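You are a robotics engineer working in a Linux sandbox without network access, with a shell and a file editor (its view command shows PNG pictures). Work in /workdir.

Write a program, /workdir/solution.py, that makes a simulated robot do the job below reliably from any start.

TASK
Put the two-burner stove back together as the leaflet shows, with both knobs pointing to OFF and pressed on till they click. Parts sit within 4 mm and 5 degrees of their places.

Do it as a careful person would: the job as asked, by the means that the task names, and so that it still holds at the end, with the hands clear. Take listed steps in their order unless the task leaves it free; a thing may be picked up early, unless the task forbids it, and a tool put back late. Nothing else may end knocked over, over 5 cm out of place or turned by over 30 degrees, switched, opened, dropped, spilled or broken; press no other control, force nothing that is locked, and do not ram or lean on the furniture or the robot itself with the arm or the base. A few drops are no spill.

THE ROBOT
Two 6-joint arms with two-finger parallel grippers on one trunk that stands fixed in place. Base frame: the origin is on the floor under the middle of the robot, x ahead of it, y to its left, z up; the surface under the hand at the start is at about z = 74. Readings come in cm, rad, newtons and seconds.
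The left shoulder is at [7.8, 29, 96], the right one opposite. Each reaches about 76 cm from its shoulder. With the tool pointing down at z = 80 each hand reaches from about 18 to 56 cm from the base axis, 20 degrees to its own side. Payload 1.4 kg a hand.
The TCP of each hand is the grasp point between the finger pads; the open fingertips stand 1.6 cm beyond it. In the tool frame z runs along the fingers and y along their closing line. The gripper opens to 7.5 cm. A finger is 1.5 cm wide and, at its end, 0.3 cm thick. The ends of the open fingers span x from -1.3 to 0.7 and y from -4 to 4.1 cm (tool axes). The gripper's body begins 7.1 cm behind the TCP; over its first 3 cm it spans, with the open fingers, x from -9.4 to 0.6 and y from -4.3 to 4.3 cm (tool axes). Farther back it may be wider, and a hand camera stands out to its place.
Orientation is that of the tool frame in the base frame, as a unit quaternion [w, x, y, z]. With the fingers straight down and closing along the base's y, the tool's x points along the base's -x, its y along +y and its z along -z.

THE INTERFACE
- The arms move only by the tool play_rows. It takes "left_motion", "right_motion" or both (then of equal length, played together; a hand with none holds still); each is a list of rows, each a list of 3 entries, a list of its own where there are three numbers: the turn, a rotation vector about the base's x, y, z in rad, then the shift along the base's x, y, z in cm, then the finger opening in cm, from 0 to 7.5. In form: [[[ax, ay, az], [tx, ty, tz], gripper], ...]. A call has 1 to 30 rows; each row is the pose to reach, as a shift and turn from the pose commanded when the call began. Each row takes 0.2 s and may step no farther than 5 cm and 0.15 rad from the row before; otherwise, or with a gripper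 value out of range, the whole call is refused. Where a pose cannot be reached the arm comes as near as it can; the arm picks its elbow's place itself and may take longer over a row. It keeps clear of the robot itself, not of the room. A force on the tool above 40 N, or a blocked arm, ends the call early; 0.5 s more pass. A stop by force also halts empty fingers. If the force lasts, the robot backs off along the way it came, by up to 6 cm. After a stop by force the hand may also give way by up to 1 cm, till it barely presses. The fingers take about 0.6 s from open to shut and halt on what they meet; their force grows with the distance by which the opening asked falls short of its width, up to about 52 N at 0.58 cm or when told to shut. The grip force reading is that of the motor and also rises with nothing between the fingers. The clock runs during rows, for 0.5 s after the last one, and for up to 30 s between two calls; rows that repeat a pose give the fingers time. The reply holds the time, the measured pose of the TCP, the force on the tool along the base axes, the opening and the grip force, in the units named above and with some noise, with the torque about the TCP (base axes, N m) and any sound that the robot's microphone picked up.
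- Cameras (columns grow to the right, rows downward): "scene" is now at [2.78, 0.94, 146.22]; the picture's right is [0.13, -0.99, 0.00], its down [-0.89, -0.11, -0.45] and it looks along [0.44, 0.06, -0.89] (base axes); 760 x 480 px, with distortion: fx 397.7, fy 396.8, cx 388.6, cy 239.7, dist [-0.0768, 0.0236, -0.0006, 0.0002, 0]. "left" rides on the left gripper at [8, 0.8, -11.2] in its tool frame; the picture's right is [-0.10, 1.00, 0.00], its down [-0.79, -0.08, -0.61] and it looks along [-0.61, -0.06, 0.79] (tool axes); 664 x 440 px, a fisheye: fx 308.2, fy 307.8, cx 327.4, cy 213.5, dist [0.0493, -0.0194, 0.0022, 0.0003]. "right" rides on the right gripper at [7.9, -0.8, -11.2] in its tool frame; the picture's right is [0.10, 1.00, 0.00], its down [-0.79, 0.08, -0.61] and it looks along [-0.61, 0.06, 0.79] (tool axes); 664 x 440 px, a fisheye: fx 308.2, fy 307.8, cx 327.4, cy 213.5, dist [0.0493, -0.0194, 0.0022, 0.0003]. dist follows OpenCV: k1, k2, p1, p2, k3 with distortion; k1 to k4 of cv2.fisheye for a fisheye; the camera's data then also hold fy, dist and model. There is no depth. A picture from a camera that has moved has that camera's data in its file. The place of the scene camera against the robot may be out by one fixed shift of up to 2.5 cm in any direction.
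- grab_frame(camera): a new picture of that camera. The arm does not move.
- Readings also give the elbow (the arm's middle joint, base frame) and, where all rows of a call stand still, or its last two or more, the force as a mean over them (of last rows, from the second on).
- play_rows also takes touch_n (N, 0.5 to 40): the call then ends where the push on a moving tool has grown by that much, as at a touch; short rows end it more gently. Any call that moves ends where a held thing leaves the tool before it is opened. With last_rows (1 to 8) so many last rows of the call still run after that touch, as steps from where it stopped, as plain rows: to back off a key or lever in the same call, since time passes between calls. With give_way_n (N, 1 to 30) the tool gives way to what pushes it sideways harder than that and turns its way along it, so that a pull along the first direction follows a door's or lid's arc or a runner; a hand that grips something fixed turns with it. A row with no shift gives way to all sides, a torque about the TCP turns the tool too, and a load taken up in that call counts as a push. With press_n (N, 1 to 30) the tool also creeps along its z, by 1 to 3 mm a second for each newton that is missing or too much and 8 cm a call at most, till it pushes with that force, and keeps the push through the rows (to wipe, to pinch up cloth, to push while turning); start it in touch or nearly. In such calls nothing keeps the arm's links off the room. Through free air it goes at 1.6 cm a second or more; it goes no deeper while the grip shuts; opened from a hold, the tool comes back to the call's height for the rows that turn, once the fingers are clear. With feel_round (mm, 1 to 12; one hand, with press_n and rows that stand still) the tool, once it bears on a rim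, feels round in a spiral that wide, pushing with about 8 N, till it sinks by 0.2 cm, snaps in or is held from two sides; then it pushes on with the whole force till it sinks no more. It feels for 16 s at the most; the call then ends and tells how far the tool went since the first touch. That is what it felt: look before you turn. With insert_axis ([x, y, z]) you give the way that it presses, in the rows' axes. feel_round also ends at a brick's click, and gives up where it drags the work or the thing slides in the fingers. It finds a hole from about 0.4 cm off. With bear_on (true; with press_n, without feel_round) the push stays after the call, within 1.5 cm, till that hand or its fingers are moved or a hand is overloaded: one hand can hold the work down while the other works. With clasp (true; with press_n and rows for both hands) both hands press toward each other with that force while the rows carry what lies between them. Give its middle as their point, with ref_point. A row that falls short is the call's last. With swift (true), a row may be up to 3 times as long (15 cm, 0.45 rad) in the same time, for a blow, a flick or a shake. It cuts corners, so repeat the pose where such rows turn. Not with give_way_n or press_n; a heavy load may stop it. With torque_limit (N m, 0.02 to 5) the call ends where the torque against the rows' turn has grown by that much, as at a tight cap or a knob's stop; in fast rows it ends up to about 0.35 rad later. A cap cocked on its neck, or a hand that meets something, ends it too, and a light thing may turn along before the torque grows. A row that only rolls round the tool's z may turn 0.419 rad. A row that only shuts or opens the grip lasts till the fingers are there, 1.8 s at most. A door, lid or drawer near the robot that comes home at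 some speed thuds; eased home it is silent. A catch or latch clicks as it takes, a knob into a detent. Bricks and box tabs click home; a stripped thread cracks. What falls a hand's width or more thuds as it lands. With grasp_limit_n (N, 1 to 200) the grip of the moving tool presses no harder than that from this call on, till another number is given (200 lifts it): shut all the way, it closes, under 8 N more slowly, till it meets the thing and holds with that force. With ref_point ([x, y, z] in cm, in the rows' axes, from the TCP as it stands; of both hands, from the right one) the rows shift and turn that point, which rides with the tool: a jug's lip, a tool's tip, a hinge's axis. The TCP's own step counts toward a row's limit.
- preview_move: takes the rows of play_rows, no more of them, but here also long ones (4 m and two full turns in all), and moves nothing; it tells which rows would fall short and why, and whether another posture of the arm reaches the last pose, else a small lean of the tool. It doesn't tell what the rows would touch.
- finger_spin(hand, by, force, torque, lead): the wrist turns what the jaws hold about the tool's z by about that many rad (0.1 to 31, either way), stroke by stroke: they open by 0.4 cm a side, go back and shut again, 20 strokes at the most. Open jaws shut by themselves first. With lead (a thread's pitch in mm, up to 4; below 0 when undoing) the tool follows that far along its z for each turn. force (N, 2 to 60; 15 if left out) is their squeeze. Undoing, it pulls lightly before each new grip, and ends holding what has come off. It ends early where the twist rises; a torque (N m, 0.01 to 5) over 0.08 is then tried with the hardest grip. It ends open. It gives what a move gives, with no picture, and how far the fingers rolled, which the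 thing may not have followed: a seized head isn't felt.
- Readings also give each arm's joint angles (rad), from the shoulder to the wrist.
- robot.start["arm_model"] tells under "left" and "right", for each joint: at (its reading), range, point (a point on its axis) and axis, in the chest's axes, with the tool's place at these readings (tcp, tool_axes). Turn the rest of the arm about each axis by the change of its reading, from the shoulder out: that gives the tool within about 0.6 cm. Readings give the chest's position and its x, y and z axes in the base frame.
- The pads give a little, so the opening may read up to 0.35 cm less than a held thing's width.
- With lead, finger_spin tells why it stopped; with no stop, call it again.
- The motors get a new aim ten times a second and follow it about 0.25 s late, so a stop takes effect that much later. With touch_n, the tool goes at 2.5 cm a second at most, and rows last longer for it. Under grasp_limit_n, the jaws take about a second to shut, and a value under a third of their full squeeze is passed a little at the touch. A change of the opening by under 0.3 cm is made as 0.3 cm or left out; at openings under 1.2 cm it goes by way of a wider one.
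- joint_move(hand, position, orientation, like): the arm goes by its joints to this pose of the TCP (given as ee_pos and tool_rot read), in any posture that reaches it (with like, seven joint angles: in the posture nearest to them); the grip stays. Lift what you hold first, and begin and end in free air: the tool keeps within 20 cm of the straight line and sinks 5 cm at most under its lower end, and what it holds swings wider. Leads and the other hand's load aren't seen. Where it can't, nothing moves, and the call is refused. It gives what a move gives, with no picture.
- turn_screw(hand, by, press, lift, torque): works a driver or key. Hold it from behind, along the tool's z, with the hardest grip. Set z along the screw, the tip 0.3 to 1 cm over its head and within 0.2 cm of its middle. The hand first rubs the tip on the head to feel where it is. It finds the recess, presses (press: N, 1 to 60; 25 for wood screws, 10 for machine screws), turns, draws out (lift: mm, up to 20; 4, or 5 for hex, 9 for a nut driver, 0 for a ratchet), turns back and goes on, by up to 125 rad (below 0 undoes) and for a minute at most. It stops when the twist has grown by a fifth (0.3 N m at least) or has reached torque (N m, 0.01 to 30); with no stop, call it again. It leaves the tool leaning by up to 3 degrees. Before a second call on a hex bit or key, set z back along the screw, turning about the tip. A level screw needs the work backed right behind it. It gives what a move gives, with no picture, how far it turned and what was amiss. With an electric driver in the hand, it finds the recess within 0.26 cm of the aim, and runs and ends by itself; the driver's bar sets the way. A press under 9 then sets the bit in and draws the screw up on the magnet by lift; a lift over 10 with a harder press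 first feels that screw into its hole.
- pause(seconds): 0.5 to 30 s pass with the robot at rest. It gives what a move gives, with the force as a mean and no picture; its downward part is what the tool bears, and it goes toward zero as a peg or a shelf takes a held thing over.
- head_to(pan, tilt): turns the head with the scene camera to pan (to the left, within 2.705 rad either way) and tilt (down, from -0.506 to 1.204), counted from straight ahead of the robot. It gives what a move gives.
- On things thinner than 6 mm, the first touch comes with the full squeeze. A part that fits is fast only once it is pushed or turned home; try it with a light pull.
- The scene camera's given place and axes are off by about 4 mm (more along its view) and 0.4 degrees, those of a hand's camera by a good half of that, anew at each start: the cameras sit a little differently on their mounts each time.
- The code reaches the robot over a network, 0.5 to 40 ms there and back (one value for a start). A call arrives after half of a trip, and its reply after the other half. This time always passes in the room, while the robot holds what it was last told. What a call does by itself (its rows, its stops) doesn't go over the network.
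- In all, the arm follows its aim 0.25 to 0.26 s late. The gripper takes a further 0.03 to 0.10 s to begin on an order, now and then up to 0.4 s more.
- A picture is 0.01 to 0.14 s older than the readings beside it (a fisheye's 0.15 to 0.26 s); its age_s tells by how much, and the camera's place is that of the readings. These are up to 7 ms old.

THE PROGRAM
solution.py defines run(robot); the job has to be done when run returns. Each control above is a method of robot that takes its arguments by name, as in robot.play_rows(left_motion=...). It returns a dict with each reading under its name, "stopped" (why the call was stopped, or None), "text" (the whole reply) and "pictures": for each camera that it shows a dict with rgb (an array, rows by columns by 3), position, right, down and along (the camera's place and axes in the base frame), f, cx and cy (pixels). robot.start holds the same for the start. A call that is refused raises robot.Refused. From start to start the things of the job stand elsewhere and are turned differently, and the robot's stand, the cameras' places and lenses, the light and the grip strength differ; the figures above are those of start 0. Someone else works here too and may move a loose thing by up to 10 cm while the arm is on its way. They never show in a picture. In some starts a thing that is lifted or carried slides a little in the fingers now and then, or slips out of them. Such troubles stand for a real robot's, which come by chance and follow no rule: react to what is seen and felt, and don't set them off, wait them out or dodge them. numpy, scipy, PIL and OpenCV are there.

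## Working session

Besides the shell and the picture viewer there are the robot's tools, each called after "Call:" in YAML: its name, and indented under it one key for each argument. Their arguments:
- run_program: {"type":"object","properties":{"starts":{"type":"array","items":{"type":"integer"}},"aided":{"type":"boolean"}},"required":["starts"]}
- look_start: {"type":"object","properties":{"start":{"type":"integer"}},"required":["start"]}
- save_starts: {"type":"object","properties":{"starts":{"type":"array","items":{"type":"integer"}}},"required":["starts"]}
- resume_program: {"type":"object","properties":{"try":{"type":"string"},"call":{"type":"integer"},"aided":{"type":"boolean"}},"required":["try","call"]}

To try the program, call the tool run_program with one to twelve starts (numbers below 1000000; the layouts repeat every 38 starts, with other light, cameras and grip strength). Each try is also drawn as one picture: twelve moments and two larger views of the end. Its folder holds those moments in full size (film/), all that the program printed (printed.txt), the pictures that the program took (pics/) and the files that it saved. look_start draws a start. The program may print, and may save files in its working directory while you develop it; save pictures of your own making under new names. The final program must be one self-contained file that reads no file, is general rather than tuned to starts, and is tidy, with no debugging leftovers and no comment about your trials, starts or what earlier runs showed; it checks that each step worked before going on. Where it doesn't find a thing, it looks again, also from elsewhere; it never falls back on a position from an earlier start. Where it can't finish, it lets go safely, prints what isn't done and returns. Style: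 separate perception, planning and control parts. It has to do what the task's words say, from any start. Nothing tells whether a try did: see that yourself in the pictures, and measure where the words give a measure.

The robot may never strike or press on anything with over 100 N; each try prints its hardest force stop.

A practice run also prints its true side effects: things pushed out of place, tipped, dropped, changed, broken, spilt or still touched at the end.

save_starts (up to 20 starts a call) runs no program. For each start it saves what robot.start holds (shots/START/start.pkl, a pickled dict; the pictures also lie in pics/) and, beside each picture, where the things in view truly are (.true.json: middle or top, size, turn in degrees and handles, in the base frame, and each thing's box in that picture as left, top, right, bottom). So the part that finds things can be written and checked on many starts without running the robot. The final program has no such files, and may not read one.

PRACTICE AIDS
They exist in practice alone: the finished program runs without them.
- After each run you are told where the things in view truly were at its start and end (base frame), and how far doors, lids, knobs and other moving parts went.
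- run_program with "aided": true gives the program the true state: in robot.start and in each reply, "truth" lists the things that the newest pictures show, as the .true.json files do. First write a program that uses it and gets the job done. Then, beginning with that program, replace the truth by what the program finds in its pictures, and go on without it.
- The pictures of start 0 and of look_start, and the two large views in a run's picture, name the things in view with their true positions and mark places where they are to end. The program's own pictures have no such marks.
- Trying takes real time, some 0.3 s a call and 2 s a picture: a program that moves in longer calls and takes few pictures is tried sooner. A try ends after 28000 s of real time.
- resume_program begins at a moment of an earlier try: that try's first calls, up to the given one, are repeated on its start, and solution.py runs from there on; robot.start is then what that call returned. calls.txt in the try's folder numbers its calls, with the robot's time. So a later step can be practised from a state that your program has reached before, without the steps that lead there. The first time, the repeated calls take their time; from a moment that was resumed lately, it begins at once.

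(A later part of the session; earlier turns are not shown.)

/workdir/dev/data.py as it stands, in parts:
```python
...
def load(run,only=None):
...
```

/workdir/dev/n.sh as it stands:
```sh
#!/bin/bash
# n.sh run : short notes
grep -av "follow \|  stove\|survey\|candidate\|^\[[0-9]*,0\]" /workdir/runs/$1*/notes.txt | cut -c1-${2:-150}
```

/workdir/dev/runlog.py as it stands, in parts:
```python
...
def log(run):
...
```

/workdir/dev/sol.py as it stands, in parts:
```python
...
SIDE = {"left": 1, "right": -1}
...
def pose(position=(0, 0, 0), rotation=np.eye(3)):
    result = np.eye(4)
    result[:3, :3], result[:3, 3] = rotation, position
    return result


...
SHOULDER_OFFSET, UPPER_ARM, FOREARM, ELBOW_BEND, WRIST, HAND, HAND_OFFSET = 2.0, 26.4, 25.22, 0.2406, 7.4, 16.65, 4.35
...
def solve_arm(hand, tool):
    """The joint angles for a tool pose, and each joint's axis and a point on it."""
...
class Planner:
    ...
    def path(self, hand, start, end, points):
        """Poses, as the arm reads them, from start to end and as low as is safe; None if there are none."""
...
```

```bash
cd /workdir/dev && cat src/2_perception.py
```

```text
# ======================================================================================
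# Perception
# ======================================================================================

GAMMA = 2.2
LEAST_SCORE = {PAN: 0.45, SUPPORT: 0.6, KNOB: 0.5, CAP["left"]: 0.5, CAP["right"]: 0.5}


def sample(image, pixels):
    u, v = pixels[..., 0].astype(np.float32), pixels[..., 1].astype(np.float32)
    return cv2.remap(image, u, v, cv2.INTER_LINEAR, borderMode=cv2.BORDER_REPLICATE)


class View:
    """One picture with its lens and the camera's pose."""

    def __init__(self, picture):
        rgb = picture["rgb"].astype(np.float32)
        self.image = cv2.GaussianBlur(rgb, (0, 0), 0.7)
        self.light = cv2.GaussianBlur(255 * (rgb / 255) ** GAMMA, (0, 0), 0.6)
        self.focal = np.array([picture["f"], picture.get("fy", picture["f"])])
        self.centre = np.array([picture["cx"], picture["cy"]])
        self.distortion = np.array(picture.get("dist", np.zeros(5)), float)
        self.fisheye = picture.get("model") == "fisheye"
        axes = np.array([picture["right"], picture["down"], picture["along"]], float).T
        self.camera = pose(picture["position"], Rotation.from_matrix(axes).as_matrix())
        self.usable = np.zeros(rgb.shape[:2], np.uint8)
        self.usable[3:-3, 3:-3] = 1
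        if self.fisheye:
            v, u = np.indices(self.usable.shape)
            self.usable[np.hypot(u - self.centre[0], v - self.centre[1]) > 1.07 * self.focal[0]] = 0

    @property
    def eye(self):
        return self.camera[:3, 3]

    def project(self, points):
        x, y, z = np.moveaxis((points - self.eye) @ self.camera[:3, :3], -1, 0)
        k = self.distortion
        if self.fisheye:
            radius = np.hypot(x, y) + 1e-9
            angle = np.arctan2(radius, z)
            scale = angle * np.polyval(np.r_[k[3::-1], 1], np.minimum(angle ** 2, 2.5)) / radius
            return np.stack([x * scale, y * scale], -1) * self.focal + self.centre
        x, y = x / np.maximum(z, 1e-3), y / np.maximum(z, 1e-3)
        square = np.minimum(x * x + y * y, 2.5)
        scale = np.polyval([k[4], k[1], k[0], 1], square) + 2 * (k[2] * y + k[3] * x)
        return np.stack([x * scale + k[3] * square, y * scale + k[2] * square], -1) * self.focal + self.centre

    def shows(self, pixels):
        u, v = np.moveaxis(np.clip(np.round(pixels), 0, np.array(self.usable.shape[::-1]) - 1).astype(int), -1, 0)
        return self.usable[v, u] > 0

    def leave_out(self, corners, margin=4):
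        """Ignore the part of the picture that a convex body covers."""
        rim = np.vstack([corners + (np.roll(corners, 1, 0) - corners) * share for share in (0, 0.33, 0.66)])
        hull = cv2.convexHull(self.project(rim).round().astype(np.int32))
        cv2.fillConvexPoly(self.usable, hull, 0)
        cv2.polylines(self.usable, [hull], True, 0, 2 * margin + 1)


@dataclass
class Sighting:
    pose: np.ndarray
    score: float = 0.0          # share of the visible outline that lies on edges in the picture
    seen: float = 0.0           # share of the outline that is visible
    covariance: np.ndarray = None

    def merit(self):
        return self.score * min(1, 2 * self.seen)


def visible_outline(view, frame, bodies, blockers):
    """The visible outline of bodies, given as (shape, pose in frame), and its share of the whole."""
    placed = [(shape, frame @ local) for shape, local in bodies]
    pieces, total = [], 0.0
    for index, (shape, place) in enumerate(placed):
        rows = shape.outline(carried(inv(place), view.eye))
        points = carried(place, rows[:, :3])
        keep = view.shows(view.project(points))
        for other, other_place in placed[:index] + placed[index + 1:] + list(blockers):
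            local, eye = carried(inv(other_place), points), carried(inv(other_place), view.eye)
            for solid in other.solids[:1] if other is STOVE else other.solids:
                keep &= ~solid.hides(local, eye, 0.1)
        local = bodies[index][1]
        total += rows[:, 10].sum()
        pieces.append(np.c_[carried(local, rows[:, :3]), rows[:, 3:6] @ local[:3, :3].T,
                            rows[:, 6:9] @ local[:3, :3].T, rows[:, 9:]][keep])
    rows = np.vstack(pieces)
    return rows, rows[:, 10].sum() / total


def edges_near(view, rows, frame, reach):
    """Along each row's normal in the picture: where edges lie (px) and how clear they are."""
    pixels = view.project(carried(frame, rows[:, :3]))
    tangent = view.project(carried(frame, rows[:, :3] + 0.02 * rows[:, 3:6])) - pixels
    tangent /= norm(tangent, axis=1, keepdims=True) + 1e-9
    outward = view.project(carried(frame, rows[:, :3] + 0.02 * rows[:, 6:9])) - pixels
    normal = tangent[:, ::-1] * (1, -1)
    normal *= np.where((outward * normal).sum(1) < 0, -1, 1)[:, None]
    steps = np.arange(-reach - 3, reach + 4.0)
    across = pixels[:, None] + steps[:, None] * normal[:, None]
    profile = np.mean([sample(view.light, across + s * tangent[:, None]) for s in (-1, 0, 1)], axis=0)
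    slope = (profile[:, 2:] - profile[:, :-2]) / 2
    size = np.sqrt((slope ** 2).mean(2))
    before, here, after = size[:, :-2], size[:, 1:-1], size[:, 2:]
    peak = (here >= before) & (here > after) & (slope[:, 1:-1].sum(2) * rows[:, 9, None] >= 0)
    offset = steps[2:-2] + np.where(peak, 0.5 * (before - after) / np.minimum(before - 2 * here + after, -1e-6), 0)
    grey = (profile[:, 2:-2].mean(2) / 255 + 1e-4) ** (1 / GAMMA)
    contrast = here / (GAMMA * grey ** (GAMMA - 1)) / (7.6 * grey + 1.5)
    return pixels, normal, offset, np.where(peak & (contrast > 0.5), contrast ** 2 / (1 + contrast ** 2), 0)


def fit(view, bodies, guess, doubt, blockers=(), pivot=None, reaches=(8, 5, 3, 2, 2), start=None):
    """Move rigidly joined bodies from a guessed pose till their outline lies on the picture's edges.

    doubt is the guess's covariance: three turns about the pivot, then three shifts.
    """
    pivot = guess[:3, 3] if pivot is None else pivot
    prior, frame = inv(doubt), guess if start is None else start
    step = np.r_[turn_of(frame @ inv(guess)), carried(frame @ inv(guess), pivot) - pivot]
    for reach in reaches:
        rows, seen = visible_outline(view, frame, bodies, blockers)
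        if len(rows) < 10:
            return Sighting(guess)
        origin, normal, offset, clarity = edges_near(view, rows, frame, reach)
        for width in reach * np.array([0.6, 0.45, 0.35]):
            points = carried(frame, rows[:, :3])
            pixels = view.project(points)
            by_shift = np.stack([((view.project(points + 0.01 * axis) - pixels) * normal).sum(1) / 0.01
                                 for axis in np.eye(3)], 1)
            jacobian = np.c_[np.cross(points - pivot - step[3:], by_shift), by_shift]
            misses = offset - ((pixels - origin) * normal).sum(1)[:, None]
            matches = clarity * np.exp(-0.5 * (misses / width) ** 2)
            best = np.arange(len(rows)), matches.argmax(1)
            weight = matches[best] * rows[:, 10]
            weighted = jacobian.T * weight / (2 * width) ** 2
            information = weighted @ jacobian + prior
            step = step + np.linalg.solve(information, weighted @ misses[best] - prior @ step)
            frame = pose(pivot + step[3:], turn(step[:3])) @ pose(-pivot) @ guess
    return Sighting(frame, weight.sum() / rows[:, 10].sum(), seen, inv(information))


def fit_from_around(view, bodies, guess, doubt, blockers=(), pivot=None, enough=0.7, sizes=(1,)):
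    """Like fit, but also from starts to each side of the guess, unless one is good enough."""
    pivot = guess[:3, 3] if pivot is None else pivot
    best, steps = Sighting(guess), np.linalg.cholesky(doubt).T
    for step in np.vstack([np.zeros(6)] + [sign * size * steps for size in sizes for sign in (1, -1)]):
        start = pose(pivot + step[3:], turn(step[:3])) @ pose(-pivot) @ guess
        sighting = fit(view, bodies, start, doubt, blockers, pivot, (12, 8, 5, 3, 2, 2))
        best = max(best, sighting, key=lambda option: option.score)
        if best.score > enough:
            break
    return fit(view, bodies, guess, doubt, blockers, pivot, (2, 2), best.pose) if best.score else best


def spread(lean, yaw, shift, rise):
    """A covariance from how far a pose may be out, in degrees and cm."""
    return np.diag([lean * DEG, lean * DEG, yaw * DEG, shift, shift, rise]) ** 2


def alone(shape):
    return [(shape, np.eye(4))]


class TopView:
    """The picture laid onto level planes over a patch of the table, for a search by templates."""

    def __init__(self, view, centre, half, cell):
        self.view, self.cell, self.planes = view, cell, {}
        self.layer = 0.2 if view.fisheye else 0.7       # a low camera needs the planes closer together
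        self.grid = np.stack(np.meshgrid(*(c + np.arange(-h, h, cell) for c, h in zip(centre, half)),
                                         indexing="ij"), -1)

    def edges(self, height):
        """Edge direction, as cosine and sine of the doubled angle, weighted by clarity."""
        if height not in self.planes:
            pixels = self.view.project(np.dstack([self.grid, np.full(self.grid.shape[:2], height)]))
            top = sample(self.view.image, pixels)
            dx, dy = cv2.Sobel(top, -1, 0, 1) / 8, cv2.Sobel(top, -1, 1, 0) / 8
            usable = cv2.erode(self.view.shows(pixels).astype(np.uint8), np.ones((3, 3), np.uint8))
            scale = usable / ((dx * dx + dy * dy).mean(2) + (0.03 * top.mean(2) + 1.5) ** 2)
            self.planes[height] = (dx * dx - dy * dy).mean(2) * scale, (2 * dx * dy).mean(2) * scale
        return self.planes[height]

    def match(self, rows, floor, yaw):
        """How well the level edges among the rows match with their origin at each cell."""
        rows = rows[np.abs(rows[:, 5]) < 0.5]
        rotation, layers = turn(UP * yaw), np.round((floor + rows[:, 2]) / self.layer)
        cells = np.round((rows[:, :3] @ rotation.T)[:, :2] / self.cell).astype(int)
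        tangent = rows[:, 3:6] @ rotation.T
        angle, size, score = 2 * np.arctan2(tangent[:, 0], -tangent[:, 1]), np.abs(cells).max(0), 0
        for layer in np.unique(layers):
            share = rows[:, 10] * (layers == layer) / rows[:, 10].sum()
            for plane, wave in zip(self.edges(self.layer * layer), (np.cos, np.sin)):
                kernel = np.zeros(2 * size + 1, np.float32)
                np.add.at(kernel, tuple((cells + size).T), wave(angle) * share)
                score = score + cv2.filter2D(plane, -1, kernel, borderType=cv2.BORDER_CONSTANT)
        return score

    def candidates(self, shape, floor, yaws, count):
        """The upright poses of a shape that match best, as (match, pose)."""
        rows = shape.outline(UP * 100)
        scores = np.array([self.match(rows, floor, yaw) for yaw in yaws])
        best, found, clear = scores.max(0), [], int(1.5 / self.cell)
        for _ in range(count):
            i, j = np.unravel_index(best.argmax(), best.shape)
            found.append((best[i, j], upright(np.r_[self.grid[i, j], floor], yaws[scores[:, i, j].argmax()])))
            cv2.circle(best, (int(j), int(i)), clear, -1, -1)
        return found


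def surface_colour(view, shape, frame):
    """The middling colour of a round part's top, or None if too little of it shows."""
    height, share = {PAN: (0.1, 0.6), KNOB: (0.72, 0.6)}.get(shape, (shape.height - 0.1, 0.88))
    pixels = view.project(carried(frame, circle(height, shape.radius * share)[:, :3]))
    pixels = pixels[view.shows(pixels)]
    return np.median(sample(view.image, pixels[None])[0], axis=0) + 1 if len(pixels) > 5 else None


def colour_mismatch(view, shape, frame, grey=None):
    """How unlike its kind a small part's colour is; grey is that of a drip pan in the same picture."""
    if shape in (PAN, SUPPORT):
        return 0.0
    colour = surface_colour(view, shape, frame)
    if colour is None:
        return 1.0
    if grey is None:
        return float(((colour[0] - colour[2]) / colour.sum() > 0.14) != (shape.colour is BRASS))
    miss = np.log(colour / grey / shape.colour)
    return norm(miss - miss.mean()) * (0.4 if shape.colour is BRASS else 1) + max(abs(miss.mean()) - 0.25, 0)


def trial_yaws(shape):
    return np.arange(0, shape.period, (4 if shape is SUPPORT else 15) * DEG) if shape.period else np.zeros(1)


def find_stove_from_hand(view, expected):
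    """The stove in a hand camera's picture while that camera's pose may be out by several degrees."""
    given, found = view.camera, []
    for lean in product((-3 * DEG, 0, 3 * DEG), repeat=2):
        view.camera = nudged(given, np.r_[lean, 0, 0, 0, 0])
        top = TopView(view, expected[:2, 3], STOVE.HALF + 9, 0.3)
        yaws = yaw_of(expected) + np.arange(-6, 7, 1.5) * DEG
        found += [(match, given @ inv(view.camera) @ guess) for match, guess in top.candidates(STOVE, expected[2, 3], yaws, 1)]
    view.camera = given
    found.sort(key=lambda candidate: -candidate[0])
    return max((fit(view, alone(STOVE), guess, spread(3, 2, 1, 2), reaches=(14, 10, 7, 5, 3, 2, 2))
                for _, guess in found[:5]), key=lambda sighting: sighting.score)


def find_stove_from_above(view):
    """The stove in the scene camera's picture."""
    top = TopView(view, (45, 0), (40, 50), 0.35)
    found = [candidate for height in (78, 80, 82)
             for candidate in top.candidates(STOVE, height, np.arange(-16, 17, 2) * DEG, 2)]
    found.sort(key=lambda candidate: -candidate[0])
    return max((fit(view, alone(STOVE), guess, spread(0.4, 2, 1, 2)) for _, guess in found[:3]),
               key=lambda sighting: sighting.score)


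def find_leaflet(view, stove):
    stand = raised(stove, LEAFLET.STAND - STOVE.HEIGHT)
    guesses = [stand @ upright((x, y, 0), yaw * DEG) for x, y, yaw in product(range(15, 28, 2), (-3, 3), (-6, 0, 6))]
    return max((fit(view, alone(LEAFLET), guess, spread(0.1, 3, 2, 0.1), [(STOVE, stove)], reaches=(12, 6, 3, 2))
                for guess in guesses), key=lambda sighting: sighting.score).pose


def find_trays(view, stove):
    """The poses of the trays that show to either side of the stove."""
    for sign in SIDE.values():
        top = TopView(view, stove[:2, 3] + (3, 43 * sign), (34, 30), 0.35)
        guesses = top.candidates(TRAY, stove[2, 3] - STOVE.HEIGHT, np.arange(-16, 17, 2) * DEG, 2)
        tray = max((fit(view, alone(TRAY), guess, spread(0.2, 3, 1, 0.1), [(STOVE, stove)]) for _, guess in guesses),
                   key=Sighting.merit)
        if tray.score > 0.5:
            yield levelled(tray.pose)


@dataclass(eq=False)
class Part:
    name: str
    shape: object
    side: str                   # of the burner or stem that it belongs to
    seat: np.ndarray            # its place in the stove's frame
    plunge: float               # how far it sinks into or round what takes it
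    base: "Part" = None         # the part that it rests on
    pose: np.ndarray = None     # where it was last seen; None if unknown or in a hand
    home: bool = False          # it was felt or heard to go all the way down at its seat
    seated: bool = False        # and was seen to stay there


def parts_in_order():
    """The twelve parts, step by step as the leaflet shows them."""
    stacks = []
    for side, size in (("left", "large"), ("right", "small")):
        def on_burner(height):
            return pose(np.r_[STOVE.BURNER[side], height])
        cup = Part(f"{size} burner cup", CUP[side], side, on_burner(0.23), 0.95)
        ring = Part(f"{size} flame ring", RING[side], side, on_burner(1.67), 0.6, cup)
        stacks.append([Part(f"{side} drip pan", PAN, side, on_burner(0), 1.2), cup, ring,
                       Part(f"{size} burner cap", CAP[side], side, on_burner(2.85), 0.45, ring),
                       Part(f"{side} pan support", SUPPORT, side, on_burner(0), 1.2),
                       Part(f"{side} knob", KNOB, side, pose(np.r_[STOVE.STEM[side], 0.18]), 1.2)])
    return [part for step in zip(*stacks) for part in step]


@dataclass
class World:
    """What is known of the table, in the frame of the scene camera's first picture, levelled."""
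    stove: np.ndarray
    fixtures: list = field(default_factory=list)        # (shape, pose) of trays and leaflet
    parts: list = field(default_factory=parts_in_order)

    def floor_at(self, point):
        """The height of the stove's top, a tray's floor or the table under a point."""
        def covers(shape, frame):
            return (np.abs(carried(inv(frame), np.r_[point[:2], 0])[:2]) < shape.HALF).all()
        if covers(STOVE, self.stove):
            return self.stove[2, 3]
        on_tray = any(covers(shape, frame) for shape, frame in self.fixtures if shape is TRAY)
        return self.stove[2, 3] - STOVE.HEIGHT + TRAY.FLOOR * on_tray

    def things(self, without=None):
        return [(STOVE, self.stove)] + [(part.shape, part.pose) for part in self.parts
                                        if part.pose is not None and part is not without]

    def assembly(self, without=None):
        """The stove and what sits on it, in the stove's frame."""
        return alone(STOVE) + [(part.shape, inv(self.stove) @ part.pose) for part in self.parts
                               if part.seated and part is not without]

    def move_stove(self, frame):
        for part in self.parts:
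            if part.seated:
                part.pose = frame @ inv(self.stove) @ part.pose
        self.stove = frame

    def place_for(self, part):
        """Where a part is to go, in the stove's frame: midway between its seat and what it rests on."""
        place = part.seat.copy()
        if part.base is not None:
            place[:2, 3] += 0.6 * (inv(self.stove) @ part.base.pose - part.base.seat)[:2, 3]
        return place

    def is_free_for(self, part, frame):
        """Whether a sighting could be this part, rather than a print on the leaflet or another thing."""
        point = frame[:3, 3]
        for shape, place in self.fixtures:
            x, y, _ = carried(inv(place), point)
            if shape is LEAFLET and x > 0 and abs(y) < LEAFLET.HALF + 0.2 * x:
                return False
        return all(norm((other.pose - frame)[:2, 3]) > (1.0 if other.seated else 3.0)
                   for other in self.parts if other.pose is not None and other is not part)


def survey(view, world, wanted):
    """Look for the wanted parts in a scene picture, and give a pose to those that show."""
    top = TopView(view, world.stove[:2, 3] + (6, 0), (44, 78), 0.2)
    floors = (world.stove[2, 3] - STOVE.HEIGHT + TRAY.FLOOR, world.stove[2, 3])
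    for group in ([PAN], [SUPPORT], [*RING.values(), *CAP.values(), *CUP.values(), KNOB]):
        parts = [part for part in wanted if part.shape in group]
        greys = [surface_colour(view, PAN, part.pose) for part in world.parts if part.shape is PAN and part.pose is not None]
        greys = [grey for grey in greys if grey is not None]
        spots = []      # for each place where something shows: {shape: (worth, pose)}
        for shape, floor in product(dict.fromkeys(part.shape for part in parts), floors):
            for _, guess in top.candidates(shape, floor, trial_yaws(shape), 12):
                if abs(world.floor_at(guess[:3, 3]) - floor) > 1 or not world.is_free_for(parts[0], guess):
                    continue
                sighting = fit(view, alone(shape), guess, spread(2, 8, 0.4, 0.2), reaches=(3, 2, 2))
                worth = (sighting.score - LEAST_SCORE.get(shape, 0.3)
                         - 0.5 * colour_mismatch(view, shape, sighting.pose, np.mean(greys, axis=0) if greys else None))
                if worth > 0:
                    spot = next((spot for spot in spots for _, frame in spot.values()
                                 if norm((frame - sighting.pose)[:2, 3]) < max(shape.radius, 3)), None)
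                    if spot is None:
                        spots.append(spot := {})
                    if worth > spot.get(shape, (0,))[0]:
                        spot[shape] = worth, sighting.pose
        worths = np.zeros((len(parts), len(spots)))
        for (i, part), (j, spot) in product(enumerate(parts), enumerate(spots)):
            if part.shape in spot:
                worth, frame = spot[part.shape]
                worths[i, j] = 1 + worth - 1e-4 * norm((world.stove @ part.seat - frame)[:2, 3])
        for i, j in zip(*linear_sum_assignment(worths, maximize=True)):
            if worths[i, j] > 0:
                frame = spots[j][parts[i].shape][1]
                note("survey", parts[i].name, frame[:2, 3], worths[i, j] - 1, np.sort(worths[i])[::-1][:4] - 1)
                parts[i].pose = upright(np.r_[frame[:2, 3], world.floor_at(frame[:3, 3])], yaw_of(frame))


def as_it_lies(frame):
    """A part's pose, levelled unless it clearly leans."""
    return frame if lean_of(frame) > 4.5 * DEG else levelled(frame)


def find_part(view, world, part, around, half=13):
    """A part within half of a point in a hand camera's picture; None if it doesn't show."""
    shape, blockers, doubt = part.shape, world.things(without=part), spread(4, 8, 0.6, 0.5)
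    top, table = TopView(view, around[:2], np.full(2, half + shape.radius), 0.15), world.stove[2, 3] - STOVE.HEIGHT
    for floors in (around[2] + np.array([0, 0.7, -0.6]), table + np.array([0.3, 1.5, 6.2, 7.2, 8.2])):
        guesses = [guess for floor in floors for _, guess in top.candidates(shape, floor, trial_yaws(shape), 3)]
        sightings = [fit(view, alone(shape), guess, doubt, blockers) for guess in guesses]
        for sighting in sorted(sightings, key=Sighting.merit, reverse=True)[:4]:
            sighting = fit_from_around(view, alone(shape), sighting.pose, doubt, blockers, enough=0.55)
            point = sighting.pose[:3, 3]
            note("  candidate", part.name, point, sighting.score, sighting.seen, lean_of(sighting.pose) / DEG)
            if (convincing(view, shape, sighting) and -1.2 < point[2] - world.floor_at(point) < 4.5
                    and (norm(point - around) < 1.2 or world.is_free_for(part, sighting.pose))):
                return as_it_lies(sighting.pose)
    return None


def convincing(view, shape, sighting):
    return (sighting.score > LEAST_SCORE.get(shape, 0.45) and sighting.seen > 0.3
            and colour_mismatch(view, shape, sighting.pose) < 0.5)


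def follow_part(view, shape, expected, doubt, blockers=(), pivot=None):
    """A part close to where it is expected; None if it isn't there."""
    sighting = fit_from_around(view, alone(shape), expected, doubt, blockers, pivot, sizes=(1, 2))
    note("  follow", type(shape).__name__, gap(expected, sighting.pose) * KK, sighting.score, sighting.seen)
    return sighting.pose if convincing(view, shape, sighting) else None


def see_seated(view, world, part):
    """A part's pose if a hand camera's picture agrees with its being in its seat, else None."""
    seat = world.stove @ part.seat
    seen = follow_part(view, part.shape, seat, spread(3, 3, 0.3, 0.05), world.things(without=part))
    if seen is None:
        return None
    miss = gap(seat, seen)
    note("  seat", part.name, miss * KK)
    askew = part.shape.period and abs(miss[2]) > 4 * DEG
    return seen if norm(miss[3:5]) < 0.38 and norm(miss[:2]) < 4.5 * DEG and not askew else None


def shows_in_place(view, world, part):
    """Whether a scene picture shows a part where it is known to be."""
    sighting = fit(view, alone(part.shape), part.pose, spread(2, 3, 0.3, 0.05), world.things(without=part), reaches=(3, 2, 2))
    note("  final", part.name, sighting.score, sighting.seen, gap(part.pose, sighting.pose) * KK)
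    return sighting.score > 0.3 and norm((sighting.pose - part.pose)[:2, 3]) < 0.6
```

```bash
cd /workdir/dev && cat runlog.py | head -40; ls /workdir/runs | tail -40 | tr '\n' ' '; cat > /tmp/f1.py <<'E'
import sys,glob,pickle,numpy as np
sys.path.insert(0,'/workdir/dev')
from sol import *
rows=[]
for d in sorted(glob.glob('/workdir/runs/01[3-6]*')):
    try: L=pickle.load(open(d+'/log.pkl','rb'))
    except Exception as e: continue
    for i,(n,k,r,_) in enumerate(L):
        if 'left_ee_pos' not in r: continue
        for h in SIDE:
            if h+'_motion' in k and 'touch_n' not in k and 'press_n' not in k:
                w,x,y,z=r[h+'_tool_rot']; T=pose(r[h+'_ee_pos'],Rotation.from_quat([x,y,z,w]).as_matrix())
                a,ax,pt=solve_arm(h,T)
                J=np.c_[ax,np.cross(ax,T[:3,3]-pt)/100].T
                Ji=np.linalg.inv(J.T)
                F=np.array(r[h+'_contact_force'])
                rows.append((a[2]-ELBOW_BEND,norm(F),np.linalg.norm(Ji[3:,:3],2),bool(r['stopped']),a[4],a[3]))
R=np.array(rows,float)
print(len(R))
for lo,hi in zip([0,.15,.25,.3,.35,.4,.45,.5,.6,.7,.8,1.0,1.5,2,2.5],[.15,.25,.3,.35,.4,.45,.5,.6,.7,.8,1.0,1.5,2,2.5,3.2]):
    m=(R[:,0]>=lo)&(R[:,0]<hi)
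    if m.any(): print(lo,hi,m.sum(),'F med %.1f p90 %.1f max %.1f'%(np.median(R[m,1]),np.percentile(R[m,1],90),R[m,1].max()),'gain %.1f'%np.median(R[m,2]),'stops',int(R[m,3].sum()))
E
python /tmp/f1.py
```

```text
import pickle,glob,cv2,numpy as np
def log(run):
    d=glob.glob(f'/workdir/runs/{run}*')[0] if not glob.glob(f'/workdir/runs/{run}') else f'/workdir/runs/{run}'
    L=pickle.load(open(d+'/log.pkl','rb')); F=sorted(glob.glob(d+'/pics/*.png'),key=lambda f:int(f.split('/')[-1].split('_')[0]))[3:]
    class Lazy(dict):
        def __missing__(s,k): return cv2.imread(s['file'])[...,::-1]
    i=0
    for n,k,r,_ in L:
        if n=='grab_frame':
            p=r['pictures'][k['camera']]; r['pictures'][k['camera']]=Lazy(p,file=F[i]); i+=1
    return L
002_start2 004_start2 005_start10 006_start18 006_start9 007_start12 007_start15 007_start16 007_start20 007_start25 007_start4 007_start7 007_start8 008_start0 009_start0 010_start0 011_start0 012_start0 013_start0 014_start10 014_start11 014_start12 014_start13 014_start2 014_start3 014_start5 014_start6 015_start0 016_start10 016_start11 016_start14 016_start15 016_start16 016_start3 016_start4 016_start6 2693
0 0.15 7 F med 2.5 p90 4.6 max 5.1 gain 64.8 stops 1
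0.15 0.25 17 F med 5.8 p90 7.0 max 8.7 gain 40.1 stops 0
0.25 0.3 21 F med 4.7 p90 8.3 max 28.6 gain 30.0 stops 2
0.3 0.35 36 F med 6.4 p90 8.6 max 26.6 gain 26.4 stops 8
0.35 0.4 37 F med 6.5 p90 8.0 max 10.4 gain 23.0 stops 1
0.4 0.45 48 F med 6.7 p90 8.8 max 10.5 gain 20.2 stops 0
0.45 0.5 54 F med 5.3 p90 8.5 max 9.1 gain 18.2 stops 0
0.5 0.6 113 F med 4.8 p90 8.2 max 12.8 gain 16.0 stops 0
0.6 0.7 189 F med 3.3 p90 7.3 max 9.2 gain 13.4 stops 0
0.7 0.8 172 F med 3.2 p90 6.3 max 9.4 gain 11.9 stops 0
0.8 1.0 365 F med 2.5 p90 6.1 max 17.5 gain 9.9 stops 0
1.0 1.5 799 F med 2.4 p90 4.8 max 23.3 gain 7.6 stops 1
1.5 2 694 F med 2.3 p90 3.7 max 20.4 gain 6.1 stops 1
2 2.5 141 F med 1.9 p90 3.1 max 4.4 gain 5.4 stops 0
```

```bash
cd /workdir/dev && ./n.sh 016_start6 170 | tail -32; cat > /tmp/f2.py <<'E'
import sys,glob,pickle,numpy as np
sys.path.insert(0,'/workdir/dev')
from sol import *
L=pickle.load(open('/workdir/runs/'+sys.argv[1]+'/log.pkl','rb')); h=sys.argv[2]
for i in range(int(sys.argv[3]),min(int(sys.argv[4]),len(L))):
    n,k,r,_=L[i]
    if 'left_ee_pos' not in r: continue
    print(i,n[:5],len(k.get(h+'_motion',[])),'t%.0f'%r['time_s'],np.array(r[h+'_ee_pos']),'F',np.array(r[h+'_contact_force']),'T',np.array(r[h+'_ft_torque']),'q',np.array(r[h+'_joint angles']),'el',np.array(r[h+'_elbow']),(r['stopped'] or '')[:25])
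E
```

```text
[85,21]   down [-0.18 -0.37 -0.04  0.03 -0.11  0.  ] False [0.6, 0.2, 1.5]
[91,22]   seat right drip pan [-0.01 -0.03 -0.03 -0.04 -0.14 -0.01]
[91,22] == large burner cup right final cost 1.92 tilt 27.00 w 5.80 0.00 yaws -0.02 46.27
[94,23]   seen [ 0.    0.    0.    0.05 -0.37 -0.2 ]
[98,24]   seen [ 0.    0.    0.    0.04 -0.59 -0.26]
[101,24]   grip [ 0.24 -0.1  -0.1   0.13 -0.    0.01] False width 5.70 5.80
[104,25]       T large burner cup [64.4, -39.8, 77.8] 1
[104,25]   in hand [-0.03  1.05  0.05 -0.21  0.03  0.11]
[108,26]       T large burner cup [49.8, 3.4, 88.7] 0
[112,27]       T large burner cup [50.0, 3.6, 83.1] 0
[112,27]   servo [ 0.75 -0.27 -0.   -0.02  0.06 -0.05]
[115,28]       T large burner cup [50.0, 3.6, 81.5] 1
[115,28]   down [-0.06  0.07 -0.02  0.11  0.03 -0.09] False [-1.5, -1.3, 2.9]
[120,29]   seat large burner cup [-0.53  0.98 -0.12 -0.   -0.03 -0.01]
[120,29] == small burner cup left rest cost 1.43 tilt 21.00 w 4.60 0.00 yaws -75.00 -43.73
[126,30]   seen [ 0.    0.    0.    0.91 -0.47 -0.43]
[129,31]   seen [ 0.    0.   -0.    0.93 -0.5  -0.3 ]
[132,31]   grip [-0.17 -0.53  0.14  0.4   0.03  0.37] False width 4.45 4.60
[134,31]    !! pause stopped (left hand): the force on the tool passed its limit at 40 N (the readings are from after the stop) []
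[135,32]       T small burner cup [59.1, 21.5, 77.3] 2
[135,32]   in hand [ 0.59  0.44 -0.02 -0.13  0.37 -0.28]
[136,32]    !! play_rows stopped in row 3 (left hand): the force on the tool passed its limit at 40 N (the readings are from after the stop) []
[136,32] SETBACK stopped in row 3 (left hand): the force on the tool passed its limit at 40 N (th 4.45
[137,32]    !! play_rows stopped in row 2 (left hand): the force on the tool passed its limit at 40 N (the readings are from after the stop) []
[141,32]    !! play_rows stopped in row 3 (left hand): the force on the tool passed its limit at 40 N (the readings are from after the stop) []
[142,32]    !! play_rows stopped in row 3 (left hand): the force on the tool passed its limit at 40 N (the readings are from after the stop) []
[143,32]    !! play_rows stopped in row 4 (left hand): the force on the tool passed its limit at 40 N (the readings are from after the stop) []
[144,32]    !! play_rows stopped in row 2 (left hand): the force on the tool passed its limit at 40 N (the readings are from after the stop) []
[145,32]    !! play_rows stopped in row 2 (left hand): the force on the tool passed its limit at 40 N (the readings are from after the stop) []
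[146,32]    !! play_rows stopped in row 3 (left hand): the force on the tool passed its limit at 40 N (the readings are from after the stop) []
[147,32]    !! play_rows stopped in row 4 (left hand): the force on the tool passed its limit at 40 N (the readings are from after the stop) []
[147,32] cpu 58.62
```

```bash
cd /workdir/dev && python /tmp/f2.py 016_start6 left 119 150 | cut -c1-230; python - <<'E'
import pickle
L=pickle.load(open('/workdir/runs/016_start6/log.pkl','rb'))
print(L[133][2]['text']); print(L[135][2]['text'][:1500])
E
ls /workdir/runs/016_start6 /workdir/runs/016_start6/film
```

```text
120 play_ 0 t246 [14.03 49.95 99.04] F [ 0.6  0.4 -0.8] T [-0.01  0.03  0.  ] q [-1.19 -0.05  0.    1.83  1.36  1.57  0.  ] el [  6.29  30.68 122.41] 
121 play_ 0 t249 [14.03 49.95 99.04] F [-0.2 -0.9 -0.4] T [ 0.01 -0.01  0.01] q [-1.19 -0.05  0.    1.83  1.36  1.57  0.  ] el [  6.29  30.68 122.41] 
122 play_ 30 t256 [60.16 24.87 84.63] F [-5.6  1.4 -0.5] T [ 0.01 -0.05  0.01] q [ 0.08  1.04  0.    0.79  1.06  1.28 -1.16] el [ 30.82  28.08 109.29] 
123 play_ 3 t257 [61.15 21.56 84.08] F [-6.6  1.  -0.3] T [ 0.06 -0.06  0.06] q [ 0.13  1.14  0.    0.62  1.13  1.25 -1.22] el [ 31.77  26.71 106.99] 
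124 pause 0 t258 [61.21 21.54 84.22] F [-7.8  1.   0. ] T [0.03 0.01 0.06] q [ 0.13  1.14  0.    0.62  1.13  1.25 -1.22] el [ 31.77  26.71 106.99] 
126 play_ 7 t260 [62.08 20.91 79.65] F [1.  0.3 0.7] T [-0.04  0.04  0.  ] q [ 0.14  1.23  0.    0.62  1.03  1.26 -1.22] el [ 32.59  26.19 104.8 ] 
127 pause 0 t261 [62.08 20.9  79.65] F [-1.3  0.5 -0.6] T [-0.02  0.01 -0.03] q [ 0.14  1.23  0.    0.62  1.03  1.26 -1.22] el [ 32.59  26.19 104.8 ] 
129 play_ 6 t264 [61.94 20.81 79.66] F [ 7.9 -1.3 -0.8] T [0.03 0.03 0.  ] q [ 0.14  1.24  0.    0.61  1.04  1.26 -1.21] el [ 32.7   26.19 104.71] 
130 play_ 5 t265 [62.33 20.77 77.91] F [-7.8  0.8  1.4] T [-0.01 -0.03 -0.02] q [ 0.14  1.27  0.    0.62  1.    1.25 -1.22] el [ 32.91  26.19 103.89] 
131 play_ 1 t267 [62.45 20.81 77.94] F [ 6.2 -1.5  2.8] T [ 0.09  0.09 -0.01] q [ 0.14  1.28  0.    0.6   1.01  1.25 -1.22] el [ 33.01  26.29 103.6 ] 
132 play_ 3 t268 [62.05 20.76 80.54] F [-26.1   3.5  -3.4] T [ 0.02 -0.04  0.02] q [ 0.14  1.26  0.    0.54  1.1   1.25 -1.22] el [ 32.8   26.21 104.2 ] 
133 pause 0 t269 [61.66 20.81 80.02] F [ 8.  -0.4 -1. ] T [0.03 0.07 0.01] q [ 0.14  1.26  0.    0.54  1.11  1.25 -1.22] el [ 32.91  26.19 104.  ] stopped (left hand): the 
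135 play_ 30 t270 [60.91 20.99 81.31] F [-7.5  1.   0. ] T [0.   0.01 0.01] q [ 0.14  1.24  0.    0.53  1.17  1.25 -1.21] el [ 32.73  26.29 104.6 ] stopped in row 3 (left ha
136 play_ 3 t271 [59.92 21.1  80.05] F [ 5.2 -0.3 -2.4] T [-0.01  0.03  0.  ] q [ 0.14  1.26  0.    0.54  1.19  1.25 -1.21] el [ 32.91  26.18 104.1 ] stopped in row 2 (left ha
137 play_ 5 t272 [60.12 21.07 78.04] F [ 9.4 -1.1 -1.9] T [0.01 0.01 0.01] q [ 0.14  1.26  0.    0.62  1.09  1.25 -1.21] el [ 32.78  26.31 104.2 ] 
138 play_ 1 t273 [60.39 21.03 78.42] F [-3.5  0.1 -0.9] T [-0.03  0.02  0.  ] q [ 0.14  1.25  0.    0.62  1.09  1.25 -1.21] el [ 32.78  26.31 104.2 ] 
139 play_ 2 t274 [60.12 21.69 80.04] F [-0.9 -0.6 -1.4] T [ 0.03 -0.02  0.  ] q [ 0.13  1.23  0.    0.6   1.14  1.25 -1.22] el [ 32.6  26.6 104.9] 
140 play_ 3 t276 [59.48 21.73 79.85] F [ 3.4 -1.  -1.4] T [ 0.   -0.01  0.  ] q [ 0.13  1.26  0.    0.54  1.21  1.25 -1.22] el [ 32.89  26.51 104.  ] stopped in row 3 (left ha
141 play_ 30 t278 [58.6  21.71 78.01] F [ 7.2 -0.5 -0.6] T [ 0.05  0.03 -0.04] q [ 0.13  1.28  0.    0.56  1.2   1.24 -1.22] el [ 33.08  26.51 103.5 ] stopped in row 3 (left ha
142 play_ 30 t279 [60.62 21.56 81.42] F [ 7.1 -1.5 -0.9] T [ 0.   -0.04  0.06] q [ 0.13  1.24  0.    0.53  1.18  1.24 -1.22] el [ 32.7   26.6  104.72] stopped in row 4 (left ha
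143 play_ 30 t280 [60.18 21.59 80.63] F [ 2.8 -1.4 -0.4] T [ 0.01 -0.03  0.02] q [ 0.13  1.25  0.    0.54  1.19  1.24 -1.22] el [ 32.8   26.6  104.39] stopped in row 2 (left ha
144 play_ 30 t281 [59.96 21.66 80.5 ] F [-6.4  1.1 -3.4] T [-0.02  0.    0.02] q [ 0.13  1.25  0.    0.53  1.2   1.24 -1.22] el [ 32.89  26.6  104.29] stopped in row 2 (left ha
145 play_ 30 t282 [60.39 21.57 81.39] F [ 7.4 -0.9 -0.1] T [0.03 0.03 0.  ] q [ 0.13  1.23  0.    0.54  1.19  1.24 -1.22] el [ 32.69  26.62 104.68] stopped in row 3 (left ha
146 play_ 30 t283 [60.96 21.63 83.92] F [-0.5 -0.1 -1.7] T [-0.04 -0.07  0.03] q [ 0.12  1.19  0.    0.53  1.2   1.24 -1.22] el [ 32.3  26.7 105.9] stopped in row 4 (left ha
time_s: 268.6
left_ee_pos: [61.66, 20.81, 80.02]
left_tool_rot: [0.178, 0.628, 0.753, -0.081]
left_contact_force: [8.0, -0.4, -1.0]
left_mean force: [-35.59, 3.77, -5.22]
left_ft_torque: [0.03, 0.07, 0.01]
left_gripper_width: 4.45
left_finger_force: 58.4
left_joint angles: [0.14, 1.262, 0.0, 0.539, 1.112, 1.246, -1.215]
left_elbow: [32.91, 26.19, 104.0]
right_ee_pos: [14.14, -50.05, 98.96]
right_tool_rot: [0.0, 0.558, 0.83, 0.0]
right_contact_force: [0.4, -0.8, -0.2]
right_mean force: [-0.02, -1.35, 0.54]
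right_ft_torque: [-0.04, 0.01, 0.0]
right_gripper_width: 7.09
right_finger_force: 0.0
right_joint angles: [-1.185, -0.044, 0.0, 1.831, 1.354, 1.571, 0.002]
right_elbow: [6.31, -30.78, 122.4]
chest position: [-0.01, -0.01, 95.98]
chest axes: [[1.0, 0.0, 0.0], [0.0, 1.0, 0.0], [0.0, 0.0, 1.0]]
head pan, tilt: [0.0, 0.998]
stops so far: 1, the hardest at 40 N
stopped (left hand): the force on the tool passed its limit at 40 N (the readings are from after the stop); the commanded pose is now the measured one
time_s: 269.8
left_ee_pos: [60.91, 20.99, 81.31]
left_tool_rot: [0.169, 0.627, 0.756, -0.085]
left_contact_force: [-7.5, 1.0, 0.0]
left_ft_torque: [0.0, 0.01, 0.01]
left_gripper_width: 4.45
left_finger_force: 57.8
left_joint angles: [0.138, 1.239, 0.0, 0.532, 1.166, 1.25, -1.213]
left_elbow: [32.73, 26.29, 104.6]
right_ee_pos: [14.14, -50.05, 98.96]
right_tool_rot: [0.0, 0.559, 0.829, 0.0]
right_contact_force: [-0.4, -0.5, -0.1]
right_ft_torque: [-0.03, -0.01, 0.02]
right_gripper_width: 7.09
right_finger_force: 0.0
right_joint angles: [-1.185, -0.044, 0.0, 1.831, 1.356, 1.571, 0.002]
right_elbow: [6.31, -30.78, 122.4]
left joints allow a turn about the tool's z of: [0.698, 0.0]
chest position: [-0.01, -0.01, 95.98]
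chest axes: [[1.0, 0.0, 0.0], [0.0, 1.0, 0.0], [0.0, 0.0, 1.0]]
head pan, tilt: [0.0, 0.998]
stops so far: 2, the hardest at 40 N
stopped in row 3 (left hand): the force on the tool passed its limit at 40 N (the readings are from after the stop); the commanded pose is now the measured one
/workdir/runs/016_start6:
calls.txt
film
film.png
log.pkl
notes.txt
pics
printed.txt
solution.py

/workdir/runs/016_start6/film:
00_0s.png
01_31s.png
02_45s.png
03_71s.png
04_90s.png
05_113s.png
06_128s.png
07_156s.png
08_185s.png
09_220s.png
10_246s.png
11_283s.png
```

```bash
cd /workdir && ls shots | tr '\n' ' '; python - <<'E'
import pickle,glob,numpy as np
for s in (0,4,6,15,16):
    try: d=pickle.load(open(f'/workdir/shots/{s}/start.pkl','rb'))
    except Exception as e: print(s,e); continue
    am=d['arm_model']
    if s==0: print(am['left'].keys() if isinstance(am['left'],dict) else type(am['left']))
    for h in ('left','right'):
        J=am[h]['joints'] if 'joints' in am[h] else am[h]
        print(s,h,[ (j['range']) for j in J])
E
cat > /tmp/f3.py <<'E'
import sys,glob,pickle,numpy as np
for d in sorted(glob.glob('/workdir/runs/01[3-6]*')):
    try: L=pickle.load(open(d+'/log.pkl','rb'))
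    except Exception as e: continue
    out=[]
    for h in ('left','right'):
        q=np.array([r[h+'_joint angles'] for n,k,r,_ in L if 'left_ee_pos' in r])
        i=q[:,3].argmin()
        out.append(f"{h} min elbow {q[i,3]:.2f} (sh {q[i,1]:.2f} sw {q[i,0]:.2f}) max sh {q[:,1].max():.2f}")
    print(d[-12:],*out)
E
python /tmp/f3.py
```

```text
0 1 10 11 12 13 14 15 16 17 18 19 2 20 21 22 23 24 25 3 4 5 6 7 8 9 dict_keys(['at', 'range', 'point', 'axis', 'slides', 'tcp', 'tool_axes'])
s/013_start0 left min elbow 0.65 (sh 1.22 sw -0.22) max sh 1.24 right min elbow 0.45 (sh 1.11 sw 0.94) max sh 1.11
/014_start10 left min elbow 1.76 (sh 0.77 sw -0.40) max sh 0.87 right min elbow 1.28 (sh 0.60 sw 1.00) max sh 0.60
/014_start11 left min elbow 0.50 (sh 1.09 sw 0.32) max sh 1.29 right min elbow 0.61 (sh 1.32 sw 0.06) max sh 1.36
/014_start12 left min elbow 1.49 (sh 0.38 sw 0.62) max sh 0.81 right min elbow 1.63 (sh 0.27 sw 0.51) max sh 0.72
/014_start13 left min elbow 0.72 (sh 0.98 sw 0.79) max sh 1.02 right min elbow 0.69 (sh 1.08 sw -0.05) max sh 1.18
s/014_start2 left min elbow 0.51 (sh 1.13 sw 0.70) max sh 1.15 right min elbow 0.55 (sh 1.12 sw 0.79) max sh 1.21
s/014_start3 left min elbow 1.17 (sh 0.98 sw 1.09) max sh 1.03 right min elbow 1.57 (sh 0.04 sw 0.12) max sh 0.86
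s/014_start5 left min elbow 1.10 (sh 1.19 sw -1.19) max sh 1.19 right min elbow 1.24 (sh 0.64 sw 0.79) max sh 0.64
s/014_start6 left min elbow 0.39 (sh 1.21 sw 0.22) max sh 1.30 right min elbow 0.69 (sh 1.21 sw -0.20) max sh 1.24
s/015_start0 left min elbow 1.19 (sh 0.87 sw 1.10) max sh 0.99 right min elbow 1.43 (sh 0.31 sw 0.78) max sh 0.31
/016_start10 left min elbow 0.72 (sh 1.13 sw 1.03) max sh 1.20 right min elbow 0.73 (sh 1.10 sw 0.21) max sh 1.15
/016_start11 left min elbow 0.32 (sh 1.24 sw -0.51) max sh 1.29 right min elbow 0.51 (sh 1.09 sw 0.12) max sh 1.27
/016_start14 left min elbow 0.56 (sh 1.20 sw -0.18) max sh 1.26 right min elbow 0.64 (sh 0.98 sw 1.00) max sh 1.35
/016_start15 left min elbow 0.37 (sh 1.38 sw 0.11) max sh 1.39 right min elbow 0.50 (sh 1.17 sw -0.50) max sh 1.45
/016_start16 left min elbow 0.61 (sh 1.10 sw -0.30) max sh 1.29 right min elbow 0.44 (sh 1.10 sw 0.71) max sh 1.45
s/016_start3 left min elbow 0.51 (sh 1.21 sw 0.07) max sh 1.24 right min elbow 0.41 (sh 1.29 sw 1.03) max sh 1.34
s/016_start4 left min elbow 0.34 (sh 1.26 sw 0.81) max sh 1.26 right min elbow 0.31 (sh 1.53 sw -0.06) max sh 1.53
s/016_start6 left min elbow 0.53 (sh 1.24 sw 0.14) max sh 1.28 right min elbow 0.64 (sh 1.16 sw -0.19) max sh 1.23Traceback (most recent call last):
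  File "<stdin>", line 9, in <module>
TypeError: string indices must be integers, not 'str'
```

View /workdir/runs/016_start6/film/11_283s.png

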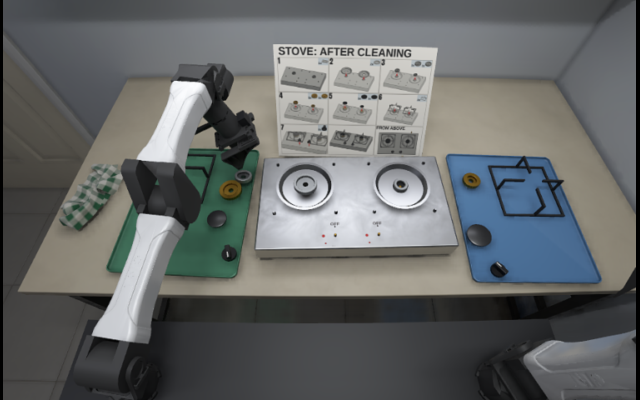

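```bash
cd /workdir && python - <<'E'
import pickle,glob,numpy as np
for s in (0,4,6,15,16):
    d=pickle.load(open(f'/workdir/shots/{s}/start.pkl','rb'))
    am=d['arm_model']
    for h in ('left',):
        print(s,h,am[h]['range'])
E
cd dev; ./n.sh 014_start6 150 | tail -14; python - <<'E'
import pickle,numpy as np
L=pickle.load(open('/workdir/runs/014_start6/log.pkl','rb'))
idx=[i for i,e in enumerate(L) if e[2].get('stopped') and '40 N' in e[2]['stopped']]
print(idx,len(L))
E
```

```text
0 left [[-2.58309, 3.01942], [-1.53589, 2.05949], [0.0, 0.0], [0.03491, 3.05433], [-1.53589, 1.53589], [0.03491, 3.10669], [-2.05949, 2.05949]]
4 left [[-2.58309, 3.01942], [-1.53589, 2.05949], [0.0, 0.0], [0.03491, 3.05433], [-1.53589, 1.53589], [0.03491, 3.10669], [-2.05949, 2.05949]]
6 left [[-2.58309, 3.01942], [-1.53589, 2.05949], [0.0, 0.0], [0.03491, 3.05433], [-1.53589, 1.53589], [0.03491, 3.10669], [-2.05949, 2.05949]]
15 left [[-2.58309, 3.01942], [-1.53589, 2.05949], [0.0, 0.0], [0.03491, 3.05433], [-1.53589, 1.53589], [0.03491, 3.10669], [-2.05949, 2.05949]]
16 left [[-2.58309, 3.01942], [-1.53589, 2.05949], [0.0, 0.0], [0.03491, 3.05433], [-1.53589, 1.53589], [0.03491, 3.10669], [-2.05949, 2.05949]]
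[142,34]   placed [ 3.29 12.03  0.16  1.  ] True
[142,34] == small burner cup left rest cost 1.68 tilt 21.00 yaws -75.00 -43.73
[148,35] SETBACK it isn't where it was 6.18
[150,35] == small burner cup left rest cost 1.35 tilt 21.00 yaws -0.00 -43.73
[153,36] SETBACK it isn't where it was 6.18
[155,36] == small burner cup left rest cost 1.62 tilt 21.00 yaws -75.08 -43.73
[159,37]    !! play_rows stopped in row 3 (left hand): the force on the tool passed its limit at 44 N (the readings are from after the stop) []
[159,37] SETBACK stopped in row 3 (left hand): the force on the tool passed its limit at 44 N (th 6.18
[161,37] == small burner cup left rest cost 2.68 tilt 21.00 yaws -0.02 -43.73
[164,38]       T large flame ring [52.1, 24.6, 75.2] 0
[164,38]       T small burner cup [57.6, 19.7, 75.4] 0
[164,38] SETBACK it isn't where it was 6.18
[166,38]    !! play_rows  ["left hand out of reach, approached as far as the arm can: row 2 (row 2: the arm can't take that pose from this posture; sh
[166,38] cpu 68.05
[] 166
```

```bash
cd /workdir/dev; python /tmp/f2.py 014_start6 left 143 167 | cut -c1-230; python - <<'E'
import pickle,numpy as np,glob
for d in sorted(glob.glob('/workdir/runs/01[3-6]*')):
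    try: L=pickle.load(open(d+'/log.pkl','rb'))
    except: continue
    idx=[i for i,e in enumerate(L) if e[2].get('stopped') and 'passed its limit' in e[2]['stopped']]
    if idx: print(d[-12:],idx)
E
```

```text
143 play_ 0 t281 [13.91 50.04 99.04] F [ 0.  -0.7  0.3] T [0.02 0.03 0.02] q [-1.19 -0.05  0.    1.83  1.36  1.58  0.  ] el [  6.31  30.6  122.41] 
144 play_ 30 t288 [59.42 26.32 84.8 ] F [-7.5 -0.3  0.2] T [ 0.02 -0.03  0.02] q [ 0.06  0.99  0.    0.88  1.02  1.29 -1.13] el [ 30.    28.71 110.5 ] 
145 play_ 4 t289 [61.37 21.4  84.19] F [-8.   1.4  0. ] T [ 0.05 -0.02  0.02] q [ 0.13  1.16  0.    0.58  1.15  1.25 -1.22] el [ 32.    26.6  106.49] 
146 pause 0 t290 [61.02 21.45 83.82] F [-7.4  1.7  0.2] T [ 0.01 -0.04  0.  ] q [ 0.13  1.17  0.    0.57  1.16  1.25 -1.22] el [ 32.12  26.61 106.3 ] 
148 play_ 1 t291 [61.14 21.46 83.96] F [-7.1  1.5 -1.6] T [ 0.03 -0.02  0.03] q [ 0.13  1.17  0.    0.57  1.16  1.25 -1.22] el [ 32.12  26.61 106.3 ] 
149 play_ 2 t292 [60.34 21.58 87.83] F [ 6.6 -0.6 -0.1] T [-0.01 -0.06 -0.02] q [ 0.13  1.1   0.    0.55  1.24  1.25 -1.22] el [ 31.3  26.7 107.9] 
150 play_ 20 t299 [61.68 20.35 84.12] F [ 5.6 -0.6  0.1] T [-0.04  0.05 -0.06] q [0.18 1.01 0.   0.9  0.76 1.64 0.1 ] el [ 30.    25.51 110.01] 
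151 pause 0 t300 [61.68 20.35 84.12] F [ 5. -1.  0.] T [0.02 0.05 0.01] q [0.18 1.01 0.   0.9  0.76 1.64 0.1 ] el [ 30.    25.51 110.01] 
153 play_ 1 t301 [61.68 20.35 84.12] F [ 4.  -0.5  0.3] T [0.02 0.08 0.  ] q [0.18 1.01 0.   0.9  0.76 1.64 0.1 ] el [ 30.    25.51 110.01] 
154 play_ 2 t302 [61.76 20.42 88.09] F [-7.1  2.2 -1. ] T [-0.02 -0.02  0.02] q [0.18 1.01 0.   0.75 0.91 1.64 0.1 ] el [ 29.89  25.6  110.09] 
155 play_ 20 t308 [61.41 21.51 83.93] F [-7.4  1.  -0.1] T [ 0.02 -0.01  0.05] q [ 0.13  1.17  0.    0.58  1.15  1.26 -1.22] el [ 32.1   26.58 106.4 ] 
156 pause 0 t310 [61.43 21.53 83.96] F [-7.4  0.7 -0.6] T [ 0.02 -0.03  0.06] q [ 0.13  1.17  0.    0.57  1.15  1.26 -1.22] el [ 32.1   26.58 106.29] 
158 play_ 7 t311 [59.56 21.55 77.3 ] F [-1.3 -0.5 -3.4] T [ 0.    0.04 -0.01] q [ 0.13  1.3   0.    0.55  1.16  1.26 -1.23] el [ 33.2   26.29 103.01] stopped in row 3 (left ha
159 play_ 1 t312 [59.89 21.51 77.85] F [ 6.2 -0.7 -0.8] T [-0.01  0.03  0.05] q [ 0.13  1.29  0.    0.57  1.14  1.26 -1.23] el [ 33.09  26.3  103.41] 
160 play_ 2 t313 [60.96 21.33 82.79] F [-28.1   2.2  -5. ] T [-0.04 -0.32 -0.02] q [ 0.14  1.22  0.    0.51  1.2   1.26 -1.23] el [ 32.5   26.39 105.1 ] 
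161 play_ 20 t320 [62.9  20.34 84.45] F [-6.   1.6 -1.7] T [ 0.    0.   -0.01] q [0.2  1.09 0.   0.75 0.83 1.7  0.09] el [ 30.81  25.   108.3 ] 
162 pause 0 t321 [62.91 20.33 84.47] F [-3.8  1.1 -0.7] T [-0.03  0.   -0.04] q [0.2  1.09 0.   0.75 0.83 1.7  0.09] el [ 30.81  25.   108.3 ] 
164 play_ 1 t322 [62.91 20.33 84.48] F [-3.4  0.4  0.5] T [-0.02 -0.01 -0.04] q [0.2  1.09 0.   0.75 0.83 1.7  0.09] el [ 30.81  25.   108.3 ] 
165 play_ 2 t323 [64.42 19.99 87.7 ] F [-4.4  1.7  0.3] T [-0.05 -0.03  0.02] q [0.22 1.21 0.   0.39 1.03 1.76 0.09] el [ 32.11  24.2  105.3 ] 
s/014_start6 [158]
/016_start15 [156]
s/016_start4 [569]
s/016_start6 [133, 135, 136, 140, 141, 142, 143, 144, 145, 146]
```

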